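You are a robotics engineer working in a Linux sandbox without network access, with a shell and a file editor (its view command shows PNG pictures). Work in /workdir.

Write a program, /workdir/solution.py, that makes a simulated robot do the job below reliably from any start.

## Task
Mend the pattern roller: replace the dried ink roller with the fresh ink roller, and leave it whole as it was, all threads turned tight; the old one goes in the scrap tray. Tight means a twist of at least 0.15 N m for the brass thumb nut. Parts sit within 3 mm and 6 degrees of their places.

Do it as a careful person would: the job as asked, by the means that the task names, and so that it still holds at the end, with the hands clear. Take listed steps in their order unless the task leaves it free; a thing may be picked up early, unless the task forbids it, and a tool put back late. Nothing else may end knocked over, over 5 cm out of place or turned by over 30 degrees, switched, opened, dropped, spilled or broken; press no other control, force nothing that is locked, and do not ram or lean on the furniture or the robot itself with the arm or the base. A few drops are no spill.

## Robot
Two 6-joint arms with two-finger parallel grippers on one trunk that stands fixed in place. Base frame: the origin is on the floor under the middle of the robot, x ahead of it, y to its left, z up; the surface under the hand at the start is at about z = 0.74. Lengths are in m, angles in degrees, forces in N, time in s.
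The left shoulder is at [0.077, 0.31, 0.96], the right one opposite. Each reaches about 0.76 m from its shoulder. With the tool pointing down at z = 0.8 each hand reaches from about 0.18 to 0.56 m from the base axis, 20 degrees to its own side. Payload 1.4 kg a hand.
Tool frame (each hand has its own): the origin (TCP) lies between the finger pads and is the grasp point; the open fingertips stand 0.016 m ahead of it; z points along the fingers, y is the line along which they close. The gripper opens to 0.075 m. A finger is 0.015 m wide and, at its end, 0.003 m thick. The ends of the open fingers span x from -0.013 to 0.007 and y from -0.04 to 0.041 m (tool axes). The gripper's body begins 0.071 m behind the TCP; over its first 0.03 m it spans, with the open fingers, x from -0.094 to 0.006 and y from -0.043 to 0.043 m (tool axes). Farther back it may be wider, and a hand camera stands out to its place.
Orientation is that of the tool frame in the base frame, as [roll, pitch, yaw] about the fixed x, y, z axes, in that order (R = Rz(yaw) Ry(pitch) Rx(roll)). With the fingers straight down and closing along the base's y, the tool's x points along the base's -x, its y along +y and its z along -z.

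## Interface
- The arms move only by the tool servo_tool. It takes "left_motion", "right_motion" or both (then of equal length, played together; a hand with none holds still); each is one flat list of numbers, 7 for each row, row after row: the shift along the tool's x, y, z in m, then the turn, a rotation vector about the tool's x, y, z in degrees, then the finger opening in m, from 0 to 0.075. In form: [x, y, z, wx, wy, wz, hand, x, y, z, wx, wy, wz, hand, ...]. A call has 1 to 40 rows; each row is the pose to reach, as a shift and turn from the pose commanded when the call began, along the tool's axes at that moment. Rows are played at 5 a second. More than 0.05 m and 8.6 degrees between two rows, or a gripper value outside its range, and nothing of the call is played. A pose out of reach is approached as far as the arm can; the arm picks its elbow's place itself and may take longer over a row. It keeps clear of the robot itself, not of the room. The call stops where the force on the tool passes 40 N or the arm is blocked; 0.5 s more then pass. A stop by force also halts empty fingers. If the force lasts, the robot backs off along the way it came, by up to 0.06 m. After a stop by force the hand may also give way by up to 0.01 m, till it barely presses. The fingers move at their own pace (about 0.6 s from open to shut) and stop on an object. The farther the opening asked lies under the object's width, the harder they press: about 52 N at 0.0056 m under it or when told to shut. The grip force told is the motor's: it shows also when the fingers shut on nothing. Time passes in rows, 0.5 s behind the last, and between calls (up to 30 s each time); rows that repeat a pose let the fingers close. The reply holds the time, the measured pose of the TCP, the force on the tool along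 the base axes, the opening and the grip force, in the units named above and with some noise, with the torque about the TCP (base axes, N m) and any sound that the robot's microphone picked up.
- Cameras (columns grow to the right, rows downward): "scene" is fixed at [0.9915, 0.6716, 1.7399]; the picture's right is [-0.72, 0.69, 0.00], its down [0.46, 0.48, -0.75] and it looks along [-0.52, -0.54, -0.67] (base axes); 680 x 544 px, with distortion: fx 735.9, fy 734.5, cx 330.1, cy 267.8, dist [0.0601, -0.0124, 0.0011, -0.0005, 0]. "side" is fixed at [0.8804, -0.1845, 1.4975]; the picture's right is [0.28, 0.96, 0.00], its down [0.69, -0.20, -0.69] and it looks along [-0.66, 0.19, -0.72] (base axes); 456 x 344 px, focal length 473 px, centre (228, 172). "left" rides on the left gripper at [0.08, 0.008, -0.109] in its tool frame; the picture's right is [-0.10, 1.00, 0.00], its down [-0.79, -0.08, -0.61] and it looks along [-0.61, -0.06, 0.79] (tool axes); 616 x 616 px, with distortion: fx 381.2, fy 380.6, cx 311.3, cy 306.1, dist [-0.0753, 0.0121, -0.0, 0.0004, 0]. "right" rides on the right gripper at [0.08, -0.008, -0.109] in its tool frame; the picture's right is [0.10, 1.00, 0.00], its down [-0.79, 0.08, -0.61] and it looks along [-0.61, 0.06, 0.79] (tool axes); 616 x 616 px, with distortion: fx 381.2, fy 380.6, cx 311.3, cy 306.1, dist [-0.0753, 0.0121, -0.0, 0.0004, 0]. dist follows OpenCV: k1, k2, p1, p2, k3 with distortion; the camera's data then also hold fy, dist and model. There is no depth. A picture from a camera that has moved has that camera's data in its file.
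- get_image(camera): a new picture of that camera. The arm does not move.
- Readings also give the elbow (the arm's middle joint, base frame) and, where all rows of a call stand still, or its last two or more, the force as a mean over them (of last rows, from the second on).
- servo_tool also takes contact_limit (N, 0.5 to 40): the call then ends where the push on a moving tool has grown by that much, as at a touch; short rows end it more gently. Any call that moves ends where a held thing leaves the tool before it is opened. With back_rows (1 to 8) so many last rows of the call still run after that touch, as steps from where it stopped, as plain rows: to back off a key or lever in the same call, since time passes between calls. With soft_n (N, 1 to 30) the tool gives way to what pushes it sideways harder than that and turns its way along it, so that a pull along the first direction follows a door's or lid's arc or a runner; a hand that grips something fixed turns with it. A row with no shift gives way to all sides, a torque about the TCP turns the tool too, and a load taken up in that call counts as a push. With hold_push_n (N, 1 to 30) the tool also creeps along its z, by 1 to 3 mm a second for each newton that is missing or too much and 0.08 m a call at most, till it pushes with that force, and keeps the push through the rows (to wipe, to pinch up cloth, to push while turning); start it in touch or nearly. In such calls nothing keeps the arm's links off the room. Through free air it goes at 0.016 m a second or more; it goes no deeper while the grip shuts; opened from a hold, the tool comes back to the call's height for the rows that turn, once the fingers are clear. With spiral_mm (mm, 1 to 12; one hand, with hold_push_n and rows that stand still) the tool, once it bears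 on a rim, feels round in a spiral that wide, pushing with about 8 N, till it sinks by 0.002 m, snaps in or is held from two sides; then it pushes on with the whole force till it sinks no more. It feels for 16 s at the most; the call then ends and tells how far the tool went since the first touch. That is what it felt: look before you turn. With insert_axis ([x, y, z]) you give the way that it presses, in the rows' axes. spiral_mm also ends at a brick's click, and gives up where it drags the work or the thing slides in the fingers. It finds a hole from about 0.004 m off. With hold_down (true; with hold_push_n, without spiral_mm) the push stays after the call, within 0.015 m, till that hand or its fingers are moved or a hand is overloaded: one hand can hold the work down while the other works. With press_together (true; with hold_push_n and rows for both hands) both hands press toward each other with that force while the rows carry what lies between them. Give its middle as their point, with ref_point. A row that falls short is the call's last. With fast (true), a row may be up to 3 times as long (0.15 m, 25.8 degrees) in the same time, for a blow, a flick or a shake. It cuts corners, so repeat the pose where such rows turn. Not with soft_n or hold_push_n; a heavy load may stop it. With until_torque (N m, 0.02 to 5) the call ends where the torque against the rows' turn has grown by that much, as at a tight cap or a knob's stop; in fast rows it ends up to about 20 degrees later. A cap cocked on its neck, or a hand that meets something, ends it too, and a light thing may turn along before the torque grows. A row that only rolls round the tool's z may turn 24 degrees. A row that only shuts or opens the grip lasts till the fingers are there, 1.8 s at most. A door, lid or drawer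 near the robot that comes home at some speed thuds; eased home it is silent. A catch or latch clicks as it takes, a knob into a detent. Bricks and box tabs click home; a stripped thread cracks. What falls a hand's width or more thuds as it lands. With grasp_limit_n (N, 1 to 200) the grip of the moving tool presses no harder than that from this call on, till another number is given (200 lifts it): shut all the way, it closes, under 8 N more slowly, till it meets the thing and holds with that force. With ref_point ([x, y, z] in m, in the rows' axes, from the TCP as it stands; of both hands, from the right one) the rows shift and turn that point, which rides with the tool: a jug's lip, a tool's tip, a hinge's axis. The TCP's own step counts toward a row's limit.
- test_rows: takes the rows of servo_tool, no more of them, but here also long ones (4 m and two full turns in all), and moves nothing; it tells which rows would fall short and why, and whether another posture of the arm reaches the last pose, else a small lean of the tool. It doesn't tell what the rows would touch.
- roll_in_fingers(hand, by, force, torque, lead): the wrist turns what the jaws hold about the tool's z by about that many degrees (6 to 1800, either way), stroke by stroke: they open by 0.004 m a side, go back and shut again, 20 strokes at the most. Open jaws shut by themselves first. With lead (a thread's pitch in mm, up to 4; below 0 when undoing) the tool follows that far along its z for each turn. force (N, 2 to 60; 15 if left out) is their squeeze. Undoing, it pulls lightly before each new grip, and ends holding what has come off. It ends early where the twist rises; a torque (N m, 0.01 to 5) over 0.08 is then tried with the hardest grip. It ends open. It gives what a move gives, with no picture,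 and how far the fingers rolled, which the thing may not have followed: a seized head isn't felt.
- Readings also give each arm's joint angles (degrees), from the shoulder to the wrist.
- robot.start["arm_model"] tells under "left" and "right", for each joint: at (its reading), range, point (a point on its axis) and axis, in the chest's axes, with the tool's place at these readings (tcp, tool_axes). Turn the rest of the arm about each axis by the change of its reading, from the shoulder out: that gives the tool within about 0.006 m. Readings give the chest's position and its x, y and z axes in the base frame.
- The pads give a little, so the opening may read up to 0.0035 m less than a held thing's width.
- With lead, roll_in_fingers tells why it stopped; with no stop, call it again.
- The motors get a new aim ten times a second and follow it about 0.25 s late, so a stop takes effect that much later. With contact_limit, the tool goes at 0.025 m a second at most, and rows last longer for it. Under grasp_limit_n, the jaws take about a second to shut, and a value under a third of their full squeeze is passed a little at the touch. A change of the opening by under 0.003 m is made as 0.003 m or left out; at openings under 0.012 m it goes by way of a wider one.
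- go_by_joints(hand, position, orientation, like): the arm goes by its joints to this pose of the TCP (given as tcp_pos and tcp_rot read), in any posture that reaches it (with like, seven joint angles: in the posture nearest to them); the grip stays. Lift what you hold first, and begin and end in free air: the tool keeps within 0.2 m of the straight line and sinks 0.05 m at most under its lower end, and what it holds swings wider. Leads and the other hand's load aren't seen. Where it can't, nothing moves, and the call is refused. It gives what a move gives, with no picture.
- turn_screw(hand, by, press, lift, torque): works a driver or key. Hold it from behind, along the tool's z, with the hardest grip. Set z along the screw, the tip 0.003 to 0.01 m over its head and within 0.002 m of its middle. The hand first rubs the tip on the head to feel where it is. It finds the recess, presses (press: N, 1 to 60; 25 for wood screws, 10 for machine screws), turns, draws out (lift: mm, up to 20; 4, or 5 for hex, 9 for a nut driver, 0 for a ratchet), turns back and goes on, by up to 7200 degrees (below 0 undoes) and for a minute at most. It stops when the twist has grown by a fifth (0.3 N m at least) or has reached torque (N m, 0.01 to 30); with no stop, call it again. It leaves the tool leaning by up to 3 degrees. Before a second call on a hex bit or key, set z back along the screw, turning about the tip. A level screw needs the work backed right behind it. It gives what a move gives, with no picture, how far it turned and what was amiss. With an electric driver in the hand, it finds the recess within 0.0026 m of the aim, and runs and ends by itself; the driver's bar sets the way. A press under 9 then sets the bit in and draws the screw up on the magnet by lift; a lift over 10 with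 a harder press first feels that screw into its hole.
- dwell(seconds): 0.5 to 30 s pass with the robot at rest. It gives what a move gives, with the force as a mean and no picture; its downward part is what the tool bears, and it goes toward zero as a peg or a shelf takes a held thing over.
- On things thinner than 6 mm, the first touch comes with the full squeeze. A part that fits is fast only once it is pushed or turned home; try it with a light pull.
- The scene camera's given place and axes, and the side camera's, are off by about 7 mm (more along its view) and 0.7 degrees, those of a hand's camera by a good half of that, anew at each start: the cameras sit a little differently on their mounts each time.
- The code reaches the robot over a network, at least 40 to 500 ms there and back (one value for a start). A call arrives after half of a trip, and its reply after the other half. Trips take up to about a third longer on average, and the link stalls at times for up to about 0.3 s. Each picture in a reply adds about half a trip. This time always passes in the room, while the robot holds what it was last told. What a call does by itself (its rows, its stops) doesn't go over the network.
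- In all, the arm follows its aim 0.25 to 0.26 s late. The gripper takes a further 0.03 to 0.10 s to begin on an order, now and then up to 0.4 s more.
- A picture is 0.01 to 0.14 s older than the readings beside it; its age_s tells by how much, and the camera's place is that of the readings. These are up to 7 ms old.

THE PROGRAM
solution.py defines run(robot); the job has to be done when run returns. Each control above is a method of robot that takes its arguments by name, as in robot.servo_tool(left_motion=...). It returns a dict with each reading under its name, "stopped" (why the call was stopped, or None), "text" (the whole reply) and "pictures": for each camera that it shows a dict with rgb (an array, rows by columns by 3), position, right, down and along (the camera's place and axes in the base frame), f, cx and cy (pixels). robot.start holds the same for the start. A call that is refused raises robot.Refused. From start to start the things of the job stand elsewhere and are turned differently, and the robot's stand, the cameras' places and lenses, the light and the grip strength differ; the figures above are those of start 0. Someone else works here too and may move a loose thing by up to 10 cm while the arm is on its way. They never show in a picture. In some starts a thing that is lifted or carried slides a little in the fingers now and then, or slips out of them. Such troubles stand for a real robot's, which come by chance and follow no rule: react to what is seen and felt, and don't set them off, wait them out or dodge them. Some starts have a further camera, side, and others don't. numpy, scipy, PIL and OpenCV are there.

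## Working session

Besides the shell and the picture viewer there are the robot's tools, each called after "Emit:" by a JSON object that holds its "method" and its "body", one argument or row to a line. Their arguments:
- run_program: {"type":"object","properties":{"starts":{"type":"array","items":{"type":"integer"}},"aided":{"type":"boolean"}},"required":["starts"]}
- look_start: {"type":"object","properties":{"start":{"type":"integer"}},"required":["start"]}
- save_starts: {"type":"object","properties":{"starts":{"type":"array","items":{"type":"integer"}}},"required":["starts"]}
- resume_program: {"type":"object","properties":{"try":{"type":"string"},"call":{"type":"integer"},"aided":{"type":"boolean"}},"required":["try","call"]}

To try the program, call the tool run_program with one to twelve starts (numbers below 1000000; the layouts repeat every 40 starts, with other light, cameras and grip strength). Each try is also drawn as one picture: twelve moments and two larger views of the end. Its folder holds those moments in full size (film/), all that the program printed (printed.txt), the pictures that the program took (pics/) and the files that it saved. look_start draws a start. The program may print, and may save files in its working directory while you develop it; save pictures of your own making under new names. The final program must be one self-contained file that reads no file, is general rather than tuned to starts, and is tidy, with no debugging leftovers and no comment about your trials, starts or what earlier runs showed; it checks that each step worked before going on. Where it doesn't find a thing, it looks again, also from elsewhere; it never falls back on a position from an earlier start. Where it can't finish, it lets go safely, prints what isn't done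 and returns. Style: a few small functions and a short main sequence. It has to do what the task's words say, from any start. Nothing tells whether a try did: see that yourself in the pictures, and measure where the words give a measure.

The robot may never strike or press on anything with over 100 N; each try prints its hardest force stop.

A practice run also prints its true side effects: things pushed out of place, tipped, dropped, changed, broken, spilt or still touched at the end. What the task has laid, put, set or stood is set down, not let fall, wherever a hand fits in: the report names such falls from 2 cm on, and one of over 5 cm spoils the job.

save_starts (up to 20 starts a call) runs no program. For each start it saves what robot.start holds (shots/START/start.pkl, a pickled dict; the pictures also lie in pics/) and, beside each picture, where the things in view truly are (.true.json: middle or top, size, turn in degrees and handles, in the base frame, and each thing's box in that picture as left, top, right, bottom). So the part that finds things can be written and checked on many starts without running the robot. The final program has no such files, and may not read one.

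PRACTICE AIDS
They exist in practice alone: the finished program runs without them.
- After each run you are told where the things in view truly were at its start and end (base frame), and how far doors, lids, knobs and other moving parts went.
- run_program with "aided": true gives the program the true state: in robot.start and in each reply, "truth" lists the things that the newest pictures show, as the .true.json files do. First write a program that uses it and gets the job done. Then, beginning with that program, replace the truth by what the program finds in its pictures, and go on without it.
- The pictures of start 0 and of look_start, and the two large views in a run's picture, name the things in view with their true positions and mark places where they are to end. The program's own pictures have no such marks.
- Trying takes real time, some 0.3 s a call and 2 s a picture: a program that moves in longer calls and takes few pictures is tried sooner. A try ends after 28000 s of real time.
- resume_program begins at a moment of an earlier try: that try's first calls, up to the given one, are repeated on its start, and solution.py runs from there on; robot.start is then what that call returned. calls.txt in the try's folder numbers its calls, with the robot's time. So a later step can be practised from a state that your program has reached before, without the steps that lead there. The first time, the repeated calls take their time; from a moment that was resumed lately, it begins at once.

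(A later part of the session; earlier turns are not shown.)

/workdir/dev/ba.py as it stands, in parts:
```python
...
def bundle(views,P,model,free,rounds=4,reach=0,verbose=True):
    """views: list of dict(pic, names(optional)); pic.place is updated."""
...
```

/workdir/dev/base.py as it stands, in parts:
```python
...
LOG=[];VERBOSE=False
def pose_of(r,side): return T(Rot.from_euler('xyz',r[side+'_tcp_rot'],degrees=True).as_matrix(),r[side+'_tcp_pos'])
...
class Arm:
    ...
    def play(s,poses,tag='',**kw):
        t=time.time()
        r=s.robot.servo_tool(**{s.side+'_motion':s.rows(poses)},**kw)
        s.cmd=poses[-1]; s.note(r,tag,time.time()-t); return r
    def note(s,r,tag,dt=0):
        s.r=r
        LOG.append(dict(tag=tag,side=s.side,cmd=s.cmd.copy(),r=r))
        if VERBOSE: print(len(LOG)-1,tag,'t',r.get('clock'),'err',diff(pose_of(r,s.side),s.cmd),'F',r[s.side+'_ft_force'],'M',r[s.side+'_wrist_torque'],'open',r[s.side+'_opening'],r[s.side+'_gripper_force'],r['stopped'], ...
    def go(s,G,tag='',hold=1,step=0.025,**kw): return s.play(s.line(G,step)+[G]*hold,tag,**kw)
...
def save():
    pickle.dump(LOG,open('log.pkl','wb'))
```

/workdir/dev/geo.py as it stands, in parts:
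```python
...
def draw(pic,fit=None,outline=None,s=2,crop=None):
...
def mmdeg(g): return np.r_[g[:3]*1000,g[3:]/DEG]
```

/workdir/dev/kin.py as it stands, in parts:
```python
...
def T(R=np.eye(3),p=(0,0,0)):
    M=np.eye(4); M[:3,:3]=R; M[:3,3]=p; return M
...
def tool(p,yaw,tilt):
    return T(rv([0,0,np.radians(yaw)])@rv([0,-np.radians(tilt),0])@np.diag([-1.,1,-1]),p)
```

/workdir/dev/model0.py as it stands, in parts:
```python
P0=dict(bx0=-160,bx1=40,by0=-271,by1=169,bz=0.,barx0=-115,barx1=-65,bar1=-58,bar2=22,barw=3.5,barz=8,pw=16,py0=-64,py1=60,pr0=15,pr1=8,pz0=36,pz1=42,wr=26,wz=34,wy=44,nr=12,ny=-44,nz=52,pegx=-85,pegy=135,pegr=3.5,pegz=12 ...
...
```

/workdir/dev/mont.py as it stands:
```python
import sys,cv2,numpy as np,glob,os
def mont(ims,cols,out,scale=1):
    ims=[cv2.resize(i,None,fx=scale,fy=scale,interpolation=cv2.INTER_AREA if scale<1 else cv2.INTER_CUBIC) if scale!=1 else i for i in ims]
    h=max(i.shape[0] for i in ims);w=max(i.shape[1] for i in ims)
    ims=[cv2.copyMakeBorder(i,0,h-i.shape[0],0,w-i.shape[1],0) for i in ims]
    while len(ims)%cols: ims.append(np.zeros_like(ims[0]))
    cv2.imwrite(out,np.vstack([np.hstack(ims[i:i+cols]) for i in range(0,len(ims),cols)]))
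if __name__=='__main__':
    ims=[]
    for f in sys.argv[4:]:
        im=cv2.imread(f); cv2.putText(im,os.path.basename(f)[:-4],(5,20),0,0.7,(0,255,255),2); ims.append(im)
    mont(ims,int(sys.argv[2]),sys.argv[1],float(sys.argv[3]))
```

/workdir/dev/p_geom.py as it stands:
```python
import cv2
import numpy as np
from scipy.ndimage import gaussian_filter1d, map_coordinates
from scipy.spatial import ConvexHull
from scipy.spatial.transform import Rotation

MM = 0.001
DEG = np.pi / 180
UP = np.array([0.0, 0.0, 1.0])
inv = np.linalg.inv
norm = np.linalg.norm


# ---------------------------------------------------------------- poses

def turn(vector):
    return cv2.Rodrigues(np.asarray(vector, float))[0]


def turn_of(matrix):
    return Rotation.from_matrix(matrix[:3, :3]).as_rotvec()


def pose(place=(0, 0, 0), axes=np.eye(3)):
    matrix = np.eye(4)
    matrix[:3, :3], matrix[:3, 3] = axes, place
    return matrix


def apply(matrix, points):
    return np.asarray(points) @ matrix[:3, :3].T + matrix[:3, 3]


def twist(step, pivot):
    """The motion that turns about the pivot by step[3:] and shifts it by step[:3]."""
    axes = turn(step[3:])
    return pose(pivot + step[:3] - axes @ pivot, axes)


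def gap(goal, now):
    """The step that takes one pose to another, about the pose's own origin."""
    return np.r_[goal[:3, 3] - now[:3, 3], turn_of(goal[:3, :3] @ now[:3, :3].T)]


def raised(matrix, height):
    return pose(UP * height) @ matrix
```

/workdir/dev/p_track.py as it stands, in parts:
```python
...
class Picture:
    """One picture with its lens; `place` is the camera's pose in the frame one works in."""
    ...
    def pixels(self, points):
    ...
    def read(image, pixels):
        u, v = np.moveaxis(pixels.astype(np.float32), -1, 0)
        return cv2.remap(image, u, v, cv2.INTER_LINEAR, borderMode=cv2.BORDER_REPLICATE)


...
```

View /workdir/v/m.png

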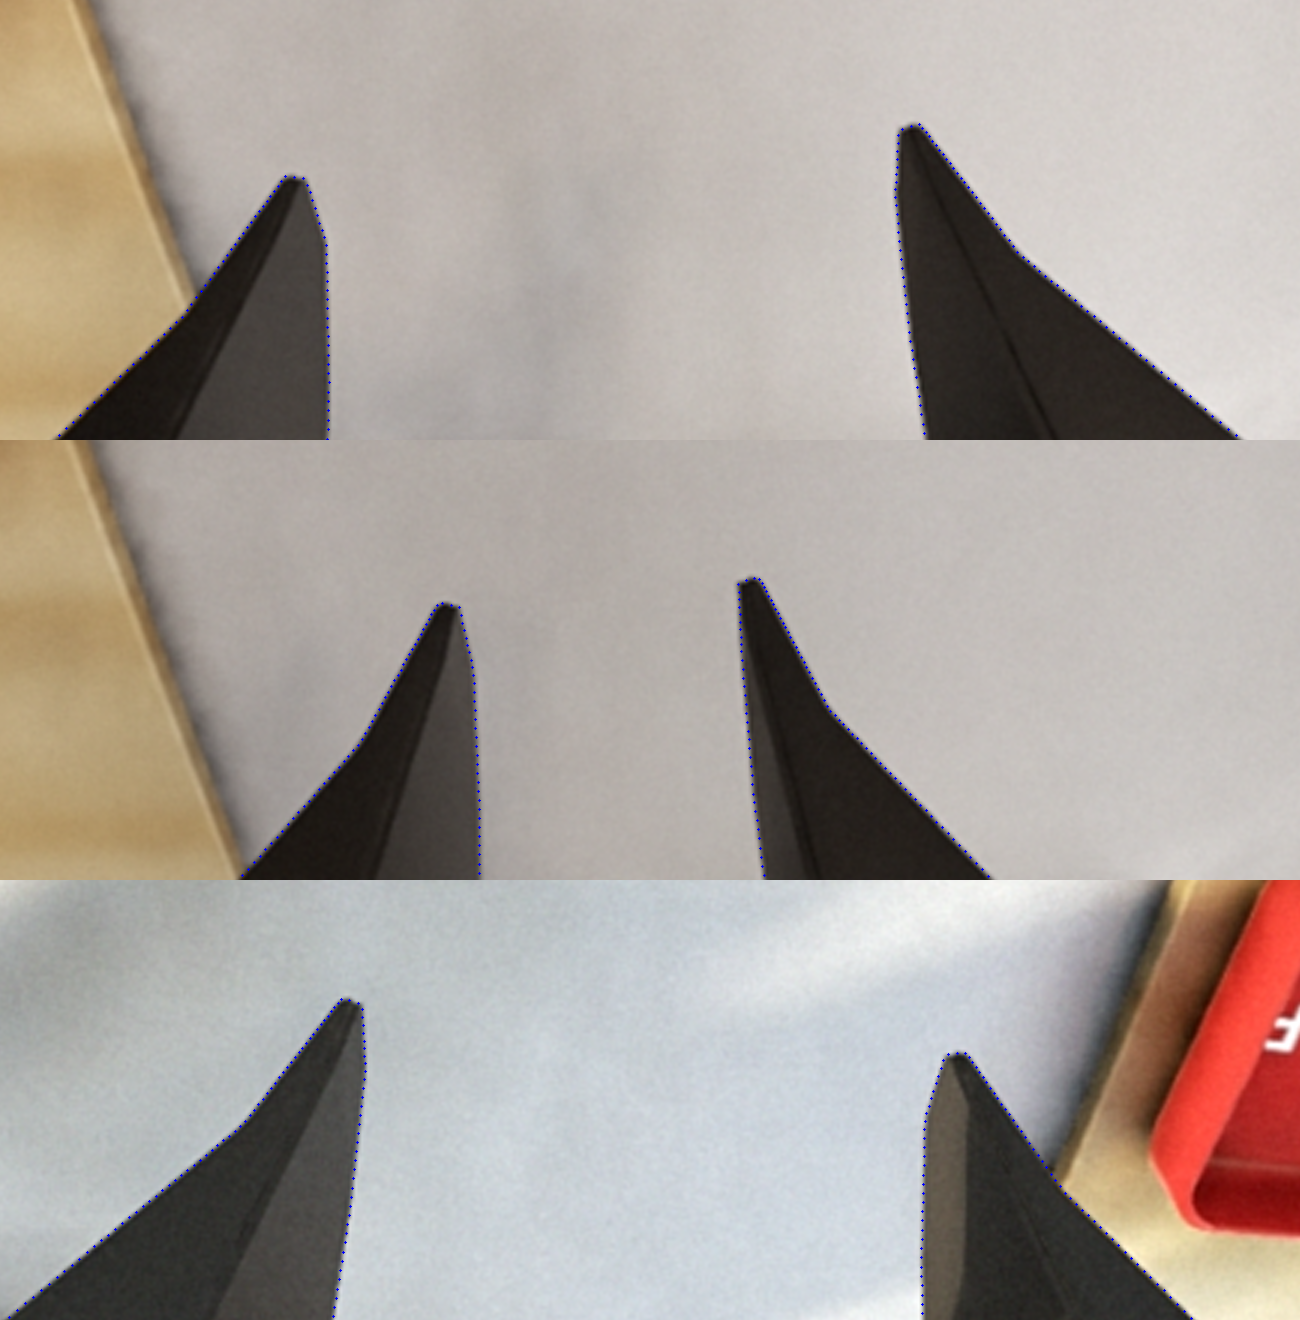

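```bash
cd /workdir; cat > dev/t7.py <<'E'
from ba import *
import glob
exec(open('dev/model0.py').read())
P0.update(bar1=-71,bar2=9,pegx=-80,pegy=119,py0=-64,py1=60,pr1=7,wr=25.2,wz=33.5,hr=3.15,pegz=11,barw=3.4)
V,X=pickle.load(open('dev/fing.pkl','rb'))
def fingerfree(pic,x,w):
    keep=pic.place; pic.place=x; m=np.ones((616,616),np.uint8)
    for k in(1,-1):
        pts=np.vstack([V,[(7,30,-65),(-45,2,-60)]]); cv2.fillPoly(m,[pic.pixels((pts+[0,w*500,0])*[1,k,1]*MM).round().astype(np.int32)],0)
    m[400:]=0; pic.free=cv2.erode(m,np.ones((7,7),np.uint8)); pic.place=keep
views=[]
for run in sorted(glob.glob('runs/005_*'))+['runs/004_start0']:
    s=int(run.split('start')[1]); L=pickle.load(open(run+'/log.pkl','rb'))
    c=pickle.load(open(run+'/c.pkl','rb'))[0] if s else [.47,.001]
    W=pose([c[0],c[1],0.749])
    for i,e in enumerate(L):
        if e['r']['pictures'] and e['tag'] not in('fing','g30','g0'):
            side=e['side']; r=L[i-1]['r']; pic=Picture(e['r']['pictures'][side]); fingerfree(pic,X[s,side],r[side+'_opening'])
            tcp=inv(W)@pose_of(r,side); pic.place=c0=tcp@X[s,side]
            views.append(dict(pic=pic,pivot=tcp[:3,3],tcp=tcp,c0=c0,tag=e['tag'],s=s,side=side,q=r[side+'_joint angles'],W=W,F=r[side+'_ft_force']))
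P=bundle(views,P0,model,[k for k in P0 if k not in('bz','h1','h2','bx0','by0')],6,40)
out=[]
for v in views:
    v['true']=v['pic'].place@inv(v['c0'])@v['tcp']
    if v['s'] in(1,3) or v['fit'].match<.7: print(v['s'],v['side'],v['tag'],mmdeg(gap(v['true'],v['tcp'])).round(1),round(v['fit'].match,2),mmdeg(v['fit'].doubt)[:3])
    if v['s']==24 and v['side']=='right': out.append(draw(v['pic'],v['fit'],s=2)[:800])
pickle.dump([{**{k:x for k,x in v.items() if k not in('pic','fit')},'match':v['fit'].match,'doubt':v['fit'].doubt} for v in views],open('dev/views.pkl','wb'))
mont(out,3,'v/m.png',0.45)
E
python3 dev/t7.py
```

```text
0 [0.83 0.57] 1.1234732767528344
1 [0.86 0.49] 0.2519264883451863
2 [0.86 0.48] 0.11992248574894768
3 [0.86 0.34] 0.34934771351353955
4 [0.86 0.33] 0.22740364666175172
5 [0.86 0.26] 0.24836156645692892
{'bx1': (39.72, 0.03), 'by1': (168.85, 0.06), 'barx0': (-115.46, 0.03), 'barx1': (-65.52, 0.02), 'bar1': (-71.79, 0.03), 'bar2': (8.63, 0.02), 'barw': (3.36, 0.01), 'barz': (7.64, 0.04), 'pw': (16.01, 0.01), 'py0': (-64.72, 0.04), 'py1': (59.88, 0.03), 'pr0': (16.07, 0.08), 'pr1': (8.17, 0.06), 'pz0': (35.84, 0.04), 'pz1': (41.98, 0.04), 'wr': (25.25, 3.0), 'wz': (33.13, 3.0), 'wy': (43.87, 3.0), 'nr': (11.23, 0.02), 'ny': (-44.82, 0.03), 'nz': (51.79, 0.06), 'pegx': (-80.45, 0.04), 'pegy': (119.18, 0.05), 'pegr': (3.46, 0.02), 'pegz': (11.09, 0.12), 'hr': (3.06, 0.01)}
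1 left over [-2.9 -3.1  0.3 -0.6 -2.2  2.1] 0.89 [0.41 0.24 0.17]
1 left over2 [-2.8 -3.   0.4 -0.4 -2.1  2.2] 0.81 [0.24 0.15 0.15]
1 left mid [-3.5 -2.5  0.4  0.1 -1.3  2. ] 0.94 [0.07 0.08 0.15]
1 left low [-2.  -0.4 -0.1 -0.1 -1.4  2.2] 0.94 [0.05 0.07 0.11]
1 left nut [-2.4 -0.4 -0.9 -0.  -1.   2.2] 0.92 [0.05 0.08 0.08]
1 left nut40 [-0.9 -3.7 -0.4  0.3 -0.5  2.4] 0.68 [0.12 0.13 0.11]
1 left front [-1.6 -3.7  0.  -0.7 -2.1  2. ] 0.83 [0.15 0.1  0.09]
1 left rests [-2.7 -2.3 -1.2 -0.2 -1.8  2.3] 0.87 [0.12 0.08 0.07]
1 left fresh [-1.8 -1.2  1.  -0.3 -1.9  2.1] 0.96 [0.23 0.15 0.16]
1 right over [-7.1  3.2 -2.5  3.6 -0.9 -3.3] 0.88 [0.39 0.24 0.24]
1 right over2 [-6.3  1.7  1.1  3.8 -0.3 -2.6] 0.81 [0.26 0.14 0.17]
1 right mid [-7.7 -1.8  3.1  2.7  0.7 -2.1] 0.93 [0.06 0.12 0.1 ]
1 right low [-7.8 -1.2  3.2  2.7  0.7 -1.9] 0.84 [0.04 0.09 0.06]
1 right nut [-7.  -0.5  1.3  2.7  0.3 -2.5] 0.85 [0.05 0.1  0.1 ]
1 right nut40 [-5.9 -0.4  0.9  3.7 -0.6 -2.7] 0.78 [0.21 0.13 0.18]
1 right front [-5.5  1.1 -1.   4.6 -0.7 -2. ] 0.82 [0.14 0.11 0.09]
1 right rests [-6.8  0.9 -2.5  3.1 -0.3 -3.6] 0.83 [0.17 0.08 0.09]
1 right fresh [-7.9  1.5  2.4  4.1  0.7 -1.1] 0.87 [0.4  0.13 0.18]
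10 left nut40 [-12.8  -6.1   8.8   1.8  -4.6  -1.5] 0.63 [0.17 0.21 0.25]
3 left over [-0.7  6.2 -3.2  1.   0.8  1.1] 0.9 [0.39 0.25 0.17]
3 left over2 [ 0.9  7.1 -2.5  1.6  0.8  1.3] 0.87 [0.23 0.15 0.12]
3 left mid [-0.   6.3 -3.1  1.7  1.4  1. ] 0.94 [0.07 0.09 0.15]
3 left low [ 0.   6.4 -3.2  1.7  1.4  1. ] 0.97 [0.05 0.07 0.11]
3 left nut [ 0.7  7.2 -4.   1.8  1.3  1. ] 0.96 [0.05 0.07 0.09]
3 left nut40 [ 1.1  6.8 -4.1  1.5  1.1  1. ] 0.8 [0.09 0.07 0.08]
3 left front [-0.   5.6 -3.1  1.1  1.   1. ] 0.85 [0.11 0.08 0.08]
3 left rests [ 2.3  9.2 -3.9  2.1  0.8  1.3] 0.89 [0.12 0.1  0.07]
3 left fresh [-0.6  4.4 -1.5  0.8  1.5  1. ] 0.99 [0.23 0.13 0.14]
3 right over [-9.1  9.9 -0.9  2.8 -2.2  1.9] 0.85 [0.4  0.23 0.25]
3 right over2 [-6.6  8.4 -1.9  2.7 -2.   1.6] 0.82 [0.26 0.16 0.16]
3 right mid [-6.4  9.8 -0.7  2.8 -2.2  1.9] 0.95 [0.07 0.11 0.14]
3 right low [-6.2  9.3 -0.9  2.8 -2.2  1.9] 0.91 [0.04 0.06 0.08]
3 right nut [-5.3  8.5 -0.6  2.6 -2.4  1.8] 0.91 [0.06 0.08 0.11]
3 right nut40 [-5.7  7.3  0.6  2.5 -2.5  1.9] 0.8 [0.17 0.1  0.15]
3 right front [-7.1  7.3 -1.   2.4 -1.9  1.5] 0.84 [0.14 0.1  0.09]
3 right rests [-7.2  9.1 -2.3  3.  -1.8  1.5] 0.8 [0.14 0.08 0.09]
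3 right fresh [-8.   8.6 -2.7  2.3 -1.7  1.7] 0.92 [0.16 0.14 0.11]
0 left nut40 [-11.1  -3.8   9.5  -0.4  -3.6  -0.3] 0.61 [0.16 0.22 0.25]
```

View /workdir/v/m.png

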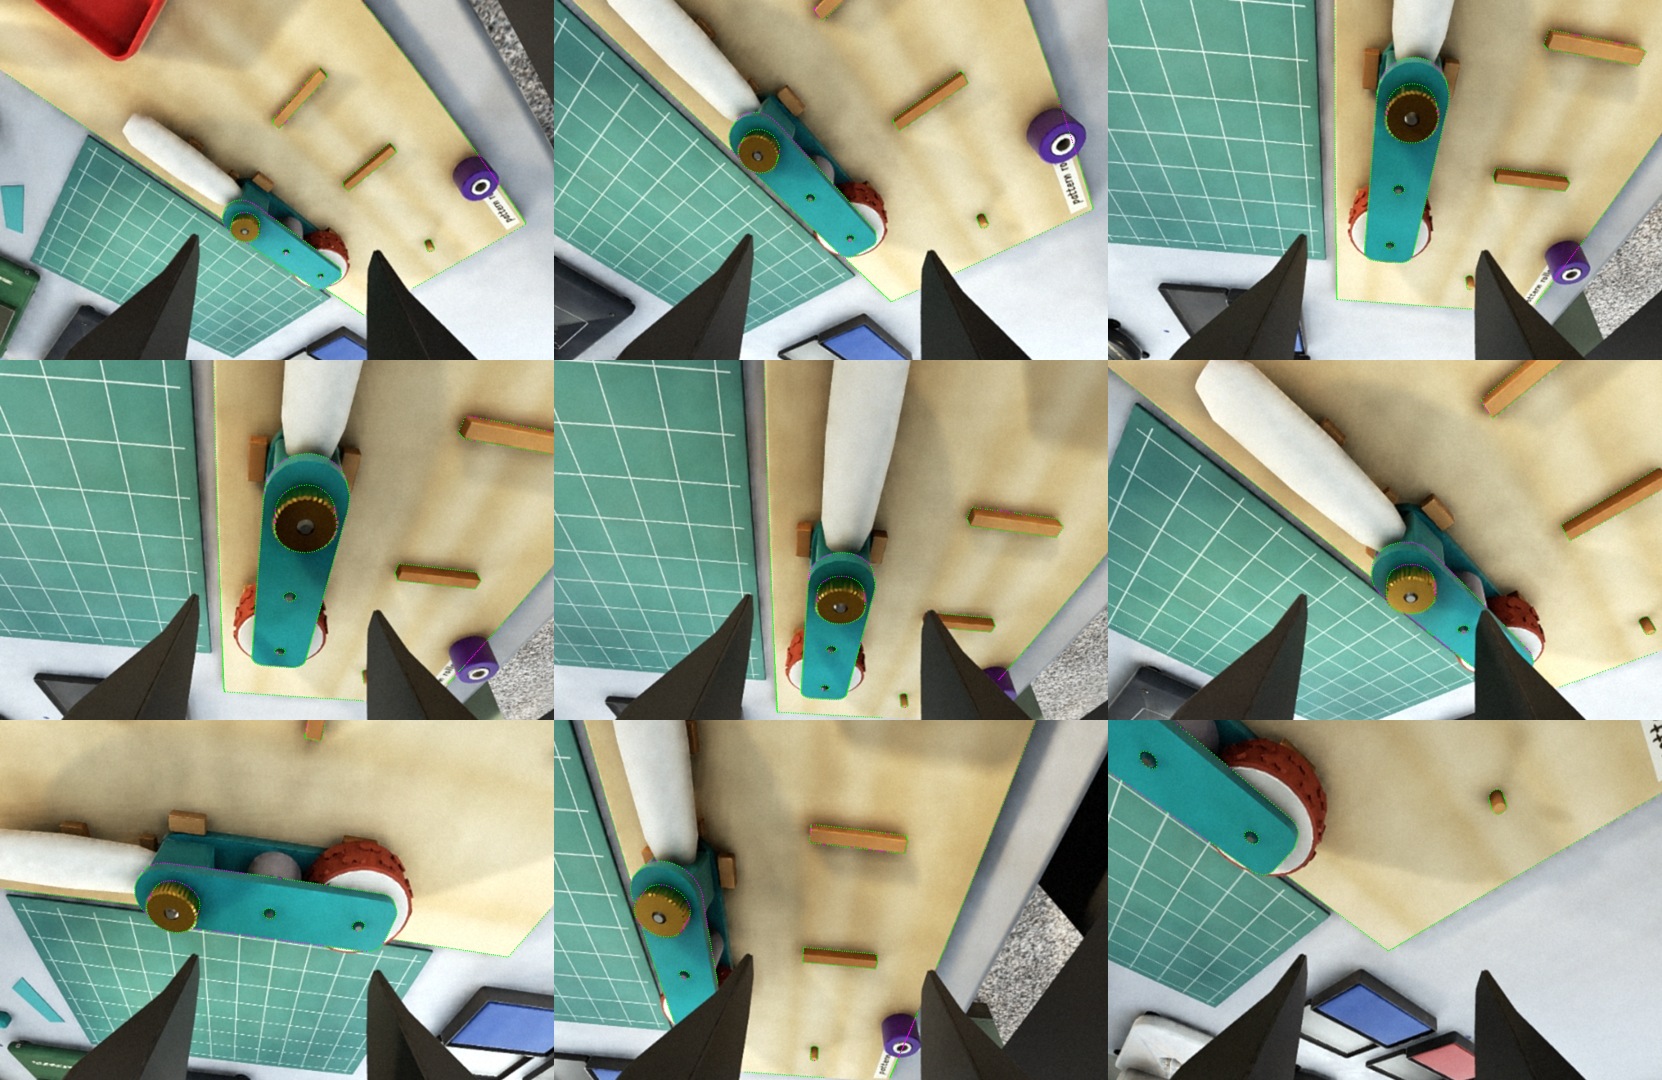

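```bash
cd /workdir && cat > dev/e3.py <<'E'
def run(robot):
    th={t['name']:t for t in robot.start['truth']} if isinstance(robot.start['truth'],list) else {t['name']:t for t in robot.start['truth']['things']}
    c=np.array(th['side plate']['centre'])+[0,0.002,-0.018]
    A={s:Arm(robot,s) for s in('left','right')}
    rng=np.random.default_rng(1)
    sh=lambda G,d:T(G[:3,:3],G[:3,3]+d)
    try:
        A['right'].go(tool([0.27,-0.33,0.97],0,0),step=0.04)
        a=A['left']; G0=tool(c+[0,0,0.08],-90,20); a.go(G0,hold=6)
        for rep in range(4):
            G=sh(G0,rng.normal(size=3)*.006)
            a.go(G,'A0',hold=6)
            for k in range(5):
                e=G[:3,3]-np.array(a.r['left_tcp_pos']); a.go(sh(a.cmd,e*.6),'A',hold=3); LOG[-1]['goal']=G
        for rep in range(4):
            G=sh(G0,rng.normal(size=3)*.006)
            a.go(G,'B0',hold=6)
            for k in range(4): a.go(G,'B',hold=3)
        for rep in range(4):
            G=sh(G0,rng.normal(size=3)*.006)
            a.go(sh(G,[0,0,.02]),'C0',hold=6)
            for k in range(10): a.go(sh(G,[0,0,.018-k*.002]),'C',hold=0,step=.001)
        for rep in range(6):
            G=sh(G0,rng.normal(size=3)*.006)
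            a.go(sh(G,[0,0,.02]),'D0',hold=3); a.go(G,'D',hold=0,step=.001 if rep<3 else .002); a.note(robot.dwell(seconds=1),'Dd')
        for rep in range(6):
            G=sh(G0,rng.normal(size=3)*.006)
            a.go(G,'E0',hold=2)
            a.play([sh(G,np.array([np.cos(k*np.pi/3),np.sin(k*np.pi/3),.7*np.cos(k*np.pi/3+2)])*.004*(1-k/18)) for k in range(19)],'E'); a.note(robot.dwell(seconds=1),'Ed')
    finally: save()
E
cat dev/kin.py dev/base.py dev/e3.py > solution.py
```

```text
(no output)
```

Emit:
{"method": "run_program", "body": {
  "starts": [1,10],
  "aided": true
}}

```text
start 1: the program ran to its end; ended at 210 s after 126 calls; force stops 0; side effects: none; picture: runs/006_start1/film.png
truly, at the start (base frame, m): stamp wheel middle [0.52, 0.095, 0.77], turned -90.0 degrees; fresh ink roller middle [0.461, 0.198, 0.762], turned -56.0 degrees; side plate middle [0.52, 0.049, 0.788], turned -90.0 degrees; brass thumb nut middle [0.52, 0.007, 0.796], turned -90.0 degrees; dried ink roller middle [0.52, 0.051, 0.77], turned -90.0 degrees; roller scrap top [0.445, -0.165, 0.753], turned -90.0 degrees; scrap tray middle [0.445, -0.165, 0.761], turned -90.0 degrees; pattern roller board middle [0.46, 0.0, 0.75], turned -90.0 degrees; roller frame middle [0.52, 0.003, 0.775], turned -90.0 degrees; word stamp middle [0.62, -0.23, 0.777], turned -90.0 degrees
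truly, at the end (base frame, m): stamp wheel middle [0.52, 0.095, 0.77], turned -90.0 degrees; fresh ink roller middle [0.461, 0.198, 0.762], turned -56.0 degrees; side plate middle [0.52, 0.049, 0.788], turned -90.0 degrees; brass thumb nut middle [0.52, 0.007, 0.796], turned -90.0 degrees; dried ink roller middle [0.52, 0.051, 0.77], turned -90.0 degrees; roller scrap top [0.445, -0.165, 0.753], turned -90.0 degrees; roller frame middle [0.52, 0.003, 0.775], turned -90.0 degrees; pattern roller board middle [0.46, 0.0, 0.75], turned -90.0 degrees; craft mat middle [0.67, 0.02, 0.741], turned -90.0 degrees; scrap tray middle [0.445, -0.165, 0.761], turned -90.0 degrees; ink pad middle [0.67, 0.28, 0.748], turned -90.0 degrees; card offcut middle [0.7, -0.165, 0.741], turned -168.0 degrees; word stamp middle [0.62, -0.23, 0.777], turned -90.0 degrees; chipboard tag middle [0.594, -0.47, 0.8], turned -90.0 degrees; tag punch lever middle [0.905, 0.0, 0.838], turned to -0.0 degrees (shut 0.0, open 26.0); ink pad middle [0.67, 0.42, 0.748], turned -90.0 degrees
truly, parts that move: tag punch lever turns from 0 (shut) to 26 (open) degrees: -0 at the start, -0 to -0 on the way, -0 at the end

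start 10: the program ran to its end; ended at 223 s after 126 calls; force stops 0; side effects: none; picture: runs/006_start10/film.png
truly, at the start (base frame, m): stamp wheel middle [0.42, 0.045, 0.77], turned -90.0 degrees; fresh ink roller middle [0.294, 0.124, 0.762], turned 66.0 degrees; side plate middle [0.42, -0.001, 0.788], turned -90.0 degrees; brass thumb nut middle [0.42, -0.043, 0.796], turned -90.0 degrees; dried ink roller middle [0.42, 0.001, 0.77], turned -90.0 degrees; roller scrap top [0.345, -0.215, 0.753], turned -90.0 degrees; scrap tray middle [0.345, -0.215, 0.761], turned -90.0 degrees; word stamp middle [0.52, -0.28, 0.777], turned -90.0 degrees; roller frame middle [0.42, -0.047, 0.775], turned -90.0 degrees; pattern roller board middle [0.36, -0.05, 0.75], turned -90.0 degrees; word stamp middle [0.52, -0.38, 0.777], turned -90.0 degrees; card offcut middle [0.6, -0.215, 0.741], turned -168.0 degrees; ink pad middle [0.57, 0.23, 0.748], turned -90.0 degrees; craft mat middle [0.57, -0.03, 0.741], turned -90.0 degrees; marker middle [0.625, -0.33, 0.747], turned -96.0 degrees; chipboard tag middle [0.516, -0.52, 0.8], turned -90.0 degrees
truly, at the end (base frame, m): stamp wheel middle [0.42, 0.045, 0.77], turned -90.0 degrees; fresh ink roller middle [0.294, 0.124, 0.762], turned 66.0 degrees; side plate middle [0.42, -0.001, 0.788], turned -90.0 degrees; brass thumb nut middle [0.42, -0.043, 0.796], turned -90.0 degrees; dried ink roller middle [0.42, 0.001, 0.77], turned -90.0 degrees; roller scrap top [0.345, -0.215, 0.753], turned -90.0 degrees; roller frame middle [0.42, -0.047, 0.775], turned -90.0 degrees; pattern roller board middle [0.36, -0.05, 0.75], turned -90.0 degrees; craft mat middle [0.57, -0.03, 0.741], turned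 -90.0 degrees; scrap tray middle [0.345, -0.215, 0.761], turned -90.0 degrees; ink pad middle [0.57, 0.23, 0.748], turned -90.0 degrees; card offcut middle [0.6, -0.215, 0.741], turned -168.0 degrees; word stamp middle [0.52, -0.28, 0.777], turned -90.0 degrees; word stamp middle [0.52, -0.38, 0.777], turned -90.0 degrees; chipboard tag middle [0.494, -0.52, 0.8], turned -90.0 degrees; tag rack middle [0.53, -0.52, 0.759], turned -90.0 degrees
```

```bash
cd /workdir; cat > dev/t8.py <<'E'
from geo import *
import glob
for run in sorted(glob.glob('runs/006_*')):
    L=pickle.load(open(run+'/log.pkl','rb')); print('\n'+run,end='')
    for e in L[2:]:
        g=mmdeg(gap(pose_of(e['r'],'left'),e.get('goal',e['cmd'])))
        if e['tag'].endswith('0'): print('\n'+e['tag'],end=' ')
        print('%.1f,%.1f,%.1f'%tuple(g[:3]),end=' | ')
E
python3 dev/t8.py
```

```text
runs/006_start1
A0 0.6,-1.1,0.6 | -0.7,0.2,-1.3 | -0.4,0.2,0.0 | -0.6,0.3,-1.0 | 0.4,-0.1,1.0 | 0.3,-0.1,0.8 | 
A0 0.1,0.8,-1.3 | -0.1,0.5,-1.3 | -0.1,0.4,-1.2 | 0.5,-1.2,1.3 | -0.6,-0.7,-0.1 | -1.0,-0.2,0.0 | 
A0 -0.3,-1.2,1.6 | 0.3,-0.5,0.5 | -0.3,0.7,-0.4 | -0.3,0.7,-0.5 | -0.4,-0.4,-0.1 | 0.3,0.4,-0.3 | 
A0 -0.3,0.1,0.9 | -0.3,0.1,0.9 | -0.3,0.3,-0.4 | 0.5,-0.9,1.0 | 0.1,0.2,-0.6 | 0.1,0.2,-0.7 | 
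B0 -0.3,-0.0,-1.6 | -0.3,-0.0,-1.5 | -0.3,-0.0,-1.5 | -0.4,-0.0,-1.4 | -0.4,-0.0,-1.4 | 
B0 0.3,-0.0,2.3 | 0.4,-0.0,2.3 | 0.4,-0.0,2.3 | 0.4,-0.0,2.2 | 0.5,-0.0,2.2 | 
B0 0.9,0.1,-1.3 | 0.9,0.1,-1.3 | 0.8,0.1,-1.2 | 0.8,0.1,-1.2 | 0.8,0.1,-1.1 | 
B0 -0.0,0.8,-2.5 | 0.1,0.7,-2.3 | 0.1,0.7,-2.1 | 0.2,0.7,-2.0 | 0.2,0.8,-1.5 | 
C0 0.7,-0.2,-1.0 | -1.1,0.3,-1.7 | -1.4,-0.5,-1.6 | -0.5,0.0,-0.5 | -0.5,-0.5,1.0 | -1.4,-0.5,-0.7 | -1.4,-0.2,-0.4 | -1.0,0.3,0.0 | -0.2,-0.7,0.8 | -1.0,-0.4,0.2 | -0.8,-0.4,0.4 | 
C0 -1.7,-0.4,0.8 | -0.7,-0.4,2.2 | -1.6,0.4,0.1 | -1.5,0.5,1.2 | -1.5,0.6,0.7 | -1.3,0.4,1.4 | -0.9,0.1,1.7 | -1.2,0.1,0.6 | -0.9,0.3,0.8 | -0.6,0.2,1.5 | 0.1,-0.3,1.5 | 
C0 -5.9,2.9,-6.1 | -4.1,1.0,-3.6 | -4.6,1.9,-3.6 | -4.5,2.3,-4.7 | -5.0,2.8,-5.1 | -4.2,2.1,-3.1 | -4.5,2.3,-3.2 | -4.3,1.6,-2.5 | -5.0,2.6,-4.7 | -4.8,2.9,-4.3 | -5.3,2.2,-4.5 | 
C0 -4.5,3.6,-6.0 | -4.0,3.1,-3.6 | -4.4,3.3,-4.3 | -3.8,2.8,-2.9 | -3.8,2.8,-4.7 | -3.9,3.2,-5.1 | -3.8,2.9,-3.7 | -4.6,3.2,-5.2 | -4.1,3.1,-3.8 | -4.3,3.6,-5.4 | -4.2,3.1,-4.8 | 
D0 -3.5,1.3,-5.5 | -4.1,1.3,-2.4 | -4.1,1.3,-2.4 | 
D0 -3.8,1.2,-3.8 | -4.9,2.4,-3.6 | -4.9,2.4,-3.7 | 
D0 -4.8,2.6,-6.3 | -4.8,2.6,-3.4 | -4.9,2.6,-3.5 | 
D0 -5.4,2.1,-6.8 | -4.0,1.7,-2.5 | -4.1,1.7,-2.6 | 
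D0 -5.0,2.7,-7.2 | -4.3,2.5,-3.2 | -4.3,2.5,-3.2 | 
D0 -3.8,1.4,-6.9 | -4.1,2.4,-2.7 | -4.7,2.3,-3.4 | 
E0 -3.4,3.2,-0.6 | -5.2,2.4,-6.0 | -5.2,2.4,-5.9 | 
E0 -4.9,2.0,-6.1 | -3.5,1.2,-3.6 | -3.5,1.2,-3.6 | 
E0 -5.6,1.9,-6.0 | -3.2,2.3,-4.5 | -3.2,2.3,-4.4 | 
E0 -4.9,2.7,-6.0 | -4.4,1.9,-4.9 | -4.4,1.9,-4.8 | 
E0 -4.4,2.2,-3.0 | -4.6,2.4,-6.4 | -4.5,2.3,-6.2 | 
E0 -3.7,1.7,-6.9 | -2.8,1.6,-2.9 | -2.8,1.5,-2.9 | 
runs/006_start10
A0 -0.3,-0.4,0.0 | -0.1,0.3,-0.3 | 0.1,0.3,0.1 | 0.2,0.3,0.1 | -0.5,0.5,-0.3 | 0.7,-0.3,0.4 | 
A0 -0.7,1.1,-1.4 | -0.3,0.8,-1.1 | 0.8,-0.8,1.0 | 0.2,-0.3,0.2 | 0.2,-0.3,0.2 | 0.0,0.2,-0.2 | 
A0 0.7,-0.6,1.0 | 0.7,-0.6,1.0 | -1.1,0.4,-0.2 | -0.6,0.5,-0.4 | -0.6,0.5,-0.2 | -0.6,0.5,-0.2 | 
A0 -0.4,-0.7,0.7 | 0.3,-0.2,0.4 | 0.4,-0.2,0.4 | 0.2,0.1,0.2 | 0.2,0.2,0.2 | -0.2,-0.2,0.0 | 
B0 -0.7,1.0,-1.5 | -0.7,1.0,-1.5 | -0.7,1.0,-1.4 | -0.8,1.0,-1.4 | -0.8,1.0,-1.4 | 
B0 0.1,-0.8,0.9 | 0.2,-0.8,1.0 | 0.2,-0.8,1.0 | 0.3,-0.8,1.0 | 0.3,-0.9,1.0 | 
B0 -0.6,0.8,-2.1 | -0.6,0.8,-2.1 | -0.6,0.8,-2.0 | -0.7,0.8,-2.0 | -0.7,0.8,-1.9 | 
B0 -0.6,-0.5,-1.9 | -0.7,-0.4,-1.8 | -0.7,-0.4,-1.8 | -0.7,-0.4,-1.8 | -0.7,-0.3,-1.7 | 
C0 -0.4,-0.3,-2.3 | -1.0,-0.1,-1.0 | -1.3,-0.2,-0.3 | -1.2,-0.6,1.2 | -0.9,-0.5,1.1 | -0.5,0.0,1.6 | -1.0,-0.4,1.4 | -1.4,-0.3,0.9 | -0.6,-0.2,1.2 | -1.0,-0.4,1.9 | -1.0,-0.4,1.0 | 
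C0 0.1,0.3,-2.6 | -0.1,0.1,-0.9 | -0.8,0.8,-0.4 | -1.1,0.4,0.5 | -1.1,0.7,0.1 | -0.9,1.0,0.3 | -0.6,0.9,1.3 | -1.0,0.9,0.4 | -0.9,0.9,0.8 | -0.7,0.3,0.5 | -0.4,0.4,1.3 | 
C0 -0.0,-1.1,0.8 | -0.4,-0.3,0.6 | -0.9,0.2,-0.0 | -0.6,0.6,0.5 | -0.9,1.1,0.1 | -0.8,0.6,1.0 | -0.8,0.8,0.6 | -0.4,0.7,0.7 | -0.5,0.9,0.1 | -0.7,1.0,0.1 | -0.8,0.8,-0.0 | 
C0 -0.5,0.9,-3.0 | -0.4,0.5,-1.2 | -0.6,0.6,-0.1 | -0.8,0.9,-0.1 | -0.6,0.8,0.6 | -1.0,0.8,0.7 | -0.5,0.7,0.3 | -0.6,0.7,1.0 | -0.7,0.5,1.0 | -0.6,1.0,-0.4 | -0.9,1.0,0.5 | 
D0 -0.4,-0.5,-4.0 | -0.3,-0.3,0.9 | -0.3,-0.2,0.8 | 
D0 -1.4,-0.0,-3.8 | -0.6,-0.3,0.4 | -0.7,-0.3,0.3 | 
D0 -1.0,0.3,-2.5 | -1.0,0.1,0.6 | -1.0,0.1,0.5 | 
D0 -0.7,-0.6,-3.0 | -0.9,0.1,1.8 | -0.7,0.1,0.7 | 
D0 0.2,0.8,-3.6 | -1.1,1.0,0.6 | -1.1,1.1,0.6 | 
D0 1.2,0.1,-2.8 | -0.8,0.5,0.4 | -0.9,0.6,0.3 | 
E0 0.2,-0.3,0.2 | -0.5,-0.5,-1.4 | -0.4,-0.6,-1.3 | 
E0 -1.0,1.5,-2.0 | -1.1,-0.6,-1.9 | -1.0,-0.6,-1.8 | 
E0 -2.0,0.3,-2.4 | -1.1,0.4,-1.5 | -1.0,0.3,-1.4 | 
E0 -0.5,0.7,-3.0 | -0.9,0.6,-1.8 | -0.8,0.5,-1.6 | 
E0 -1.5,0.3,0.2 | -0.7,0.6,-1.4 | -0.7,0.5,-1.3 | 
E0 0.1,0.1,-2.8 | -0.0,0.3,-1.2 | 0.1,0.2,-1.1 | 
```

```bash
cd /workdir; cat > dev/t8.py <<'E'
from geo import *
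L=pickle.load(open('runs/006_start1/log.pkl','rb'))
idx=[i for i,e in enumerate(L) if e['tag']=='C0']
for i in (idx[2]-1,idx[2],idx[2]+1):
    r=L[i]['r']; print(r['clock'],r['stopped'],{k:v for k,v in r.items() if k not in('text','truth','pictures') and not k.startswith(('right','chest'))})
print({k for e in L for k in e['r']})
E
python3 dev/t8.py
```

```text
99.6 None {'stopped': None, 'clock': 99.6, 'left_tcp_pos': [0.5176, 0.052, 0.8528], 'left_tcp_rot': [-180.0, 19.9, 90.1], 'left_ft_force': [-1.4, 0.4, -0.4], 'left_wrist_torque': [0.0, 0.02, -0.01], 'left_opening': 0.0751, 'left_gripper_force': 0.0, 'left_joint angles': [26.9, 60.2, 0.0, 42.3, 68.2, 72.3, -61.5], 'left_elbow': [0.282, 0.1871, 1.091], "left joints allow a turn about the tool's z of": [50.0, -30.0]}
100.4 None {'stopped': None, 'clock': 100.4, 'left_tcp_pos': [0.5268, 0.0472, 0.8616], 'left_tcp_rot': [-179.3, 19.6, 90.4], 'left_ft_force': [0.2, -0.7, -0.3], 'left_wrist_torque': [0.02, 0.03, 0.01], 'left_opening': 0.0751, 'left_gripper_force': 0.1, 'left_joint angles': [27.0, 71.5, 0.0, 17.9, 81.9, 72.3, -61.4], 'left_elbow': [0.3011, 0.177, 1.0442], 'left hand out of reach, approached as far as the arm can': "row 1 (row 1: the arm can't take that pose from this posture; short by 0.005 m and 0.0 degrees)", "left joints allow a turn about the tool's z of": [50.0, 0.0]}
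101.5 None {'stopped': None, 'clock': 101.5, 'left_tcp_pos': [0.5286, 0.0453, 0.8621], 'left_tcp_rot': [179.9, 20.0, 90.0], 'left_ft_force': [1.7, -1.2, 0.0], 'left_wrist_torque': [0.0, 0.03, -0.01], 'left_opening': 0.0751, 'left_gripper_force': 0.1, 'left_joint angles': [27.0, 69.1, 0.0, 22.7, 78.6, 72.3, -61.5], 'left_elbow': [0.298, 0.1788, 1.054], "left joints allow a turn about the tool's z of": [50.0, 0.0]}
{'right_gripper_force', 'left_tcp_rot', 'right_wrist_torque', 'right_tcp_rot', 'clock', 'left_mean force', "right joints allow a turn about the tool's z of", 'right_mean force', 'chest position', 'left hand out of reach, approached as far as the arm can', 'right_elbow', 'right_joint angles', 'right_tcp_pos', 'text', 'right_ft_force', 'pictures', 'stopped', 'chest axes', "left joints allow a turn about the tool's z of", 'left_tcp_pos', 'left_ft_force', 'left_wrist_torque', 'right_opening', 'left_joint angles', 'left_opening', 'left_gripper_force', 'left_elbow', 'truth'}
```

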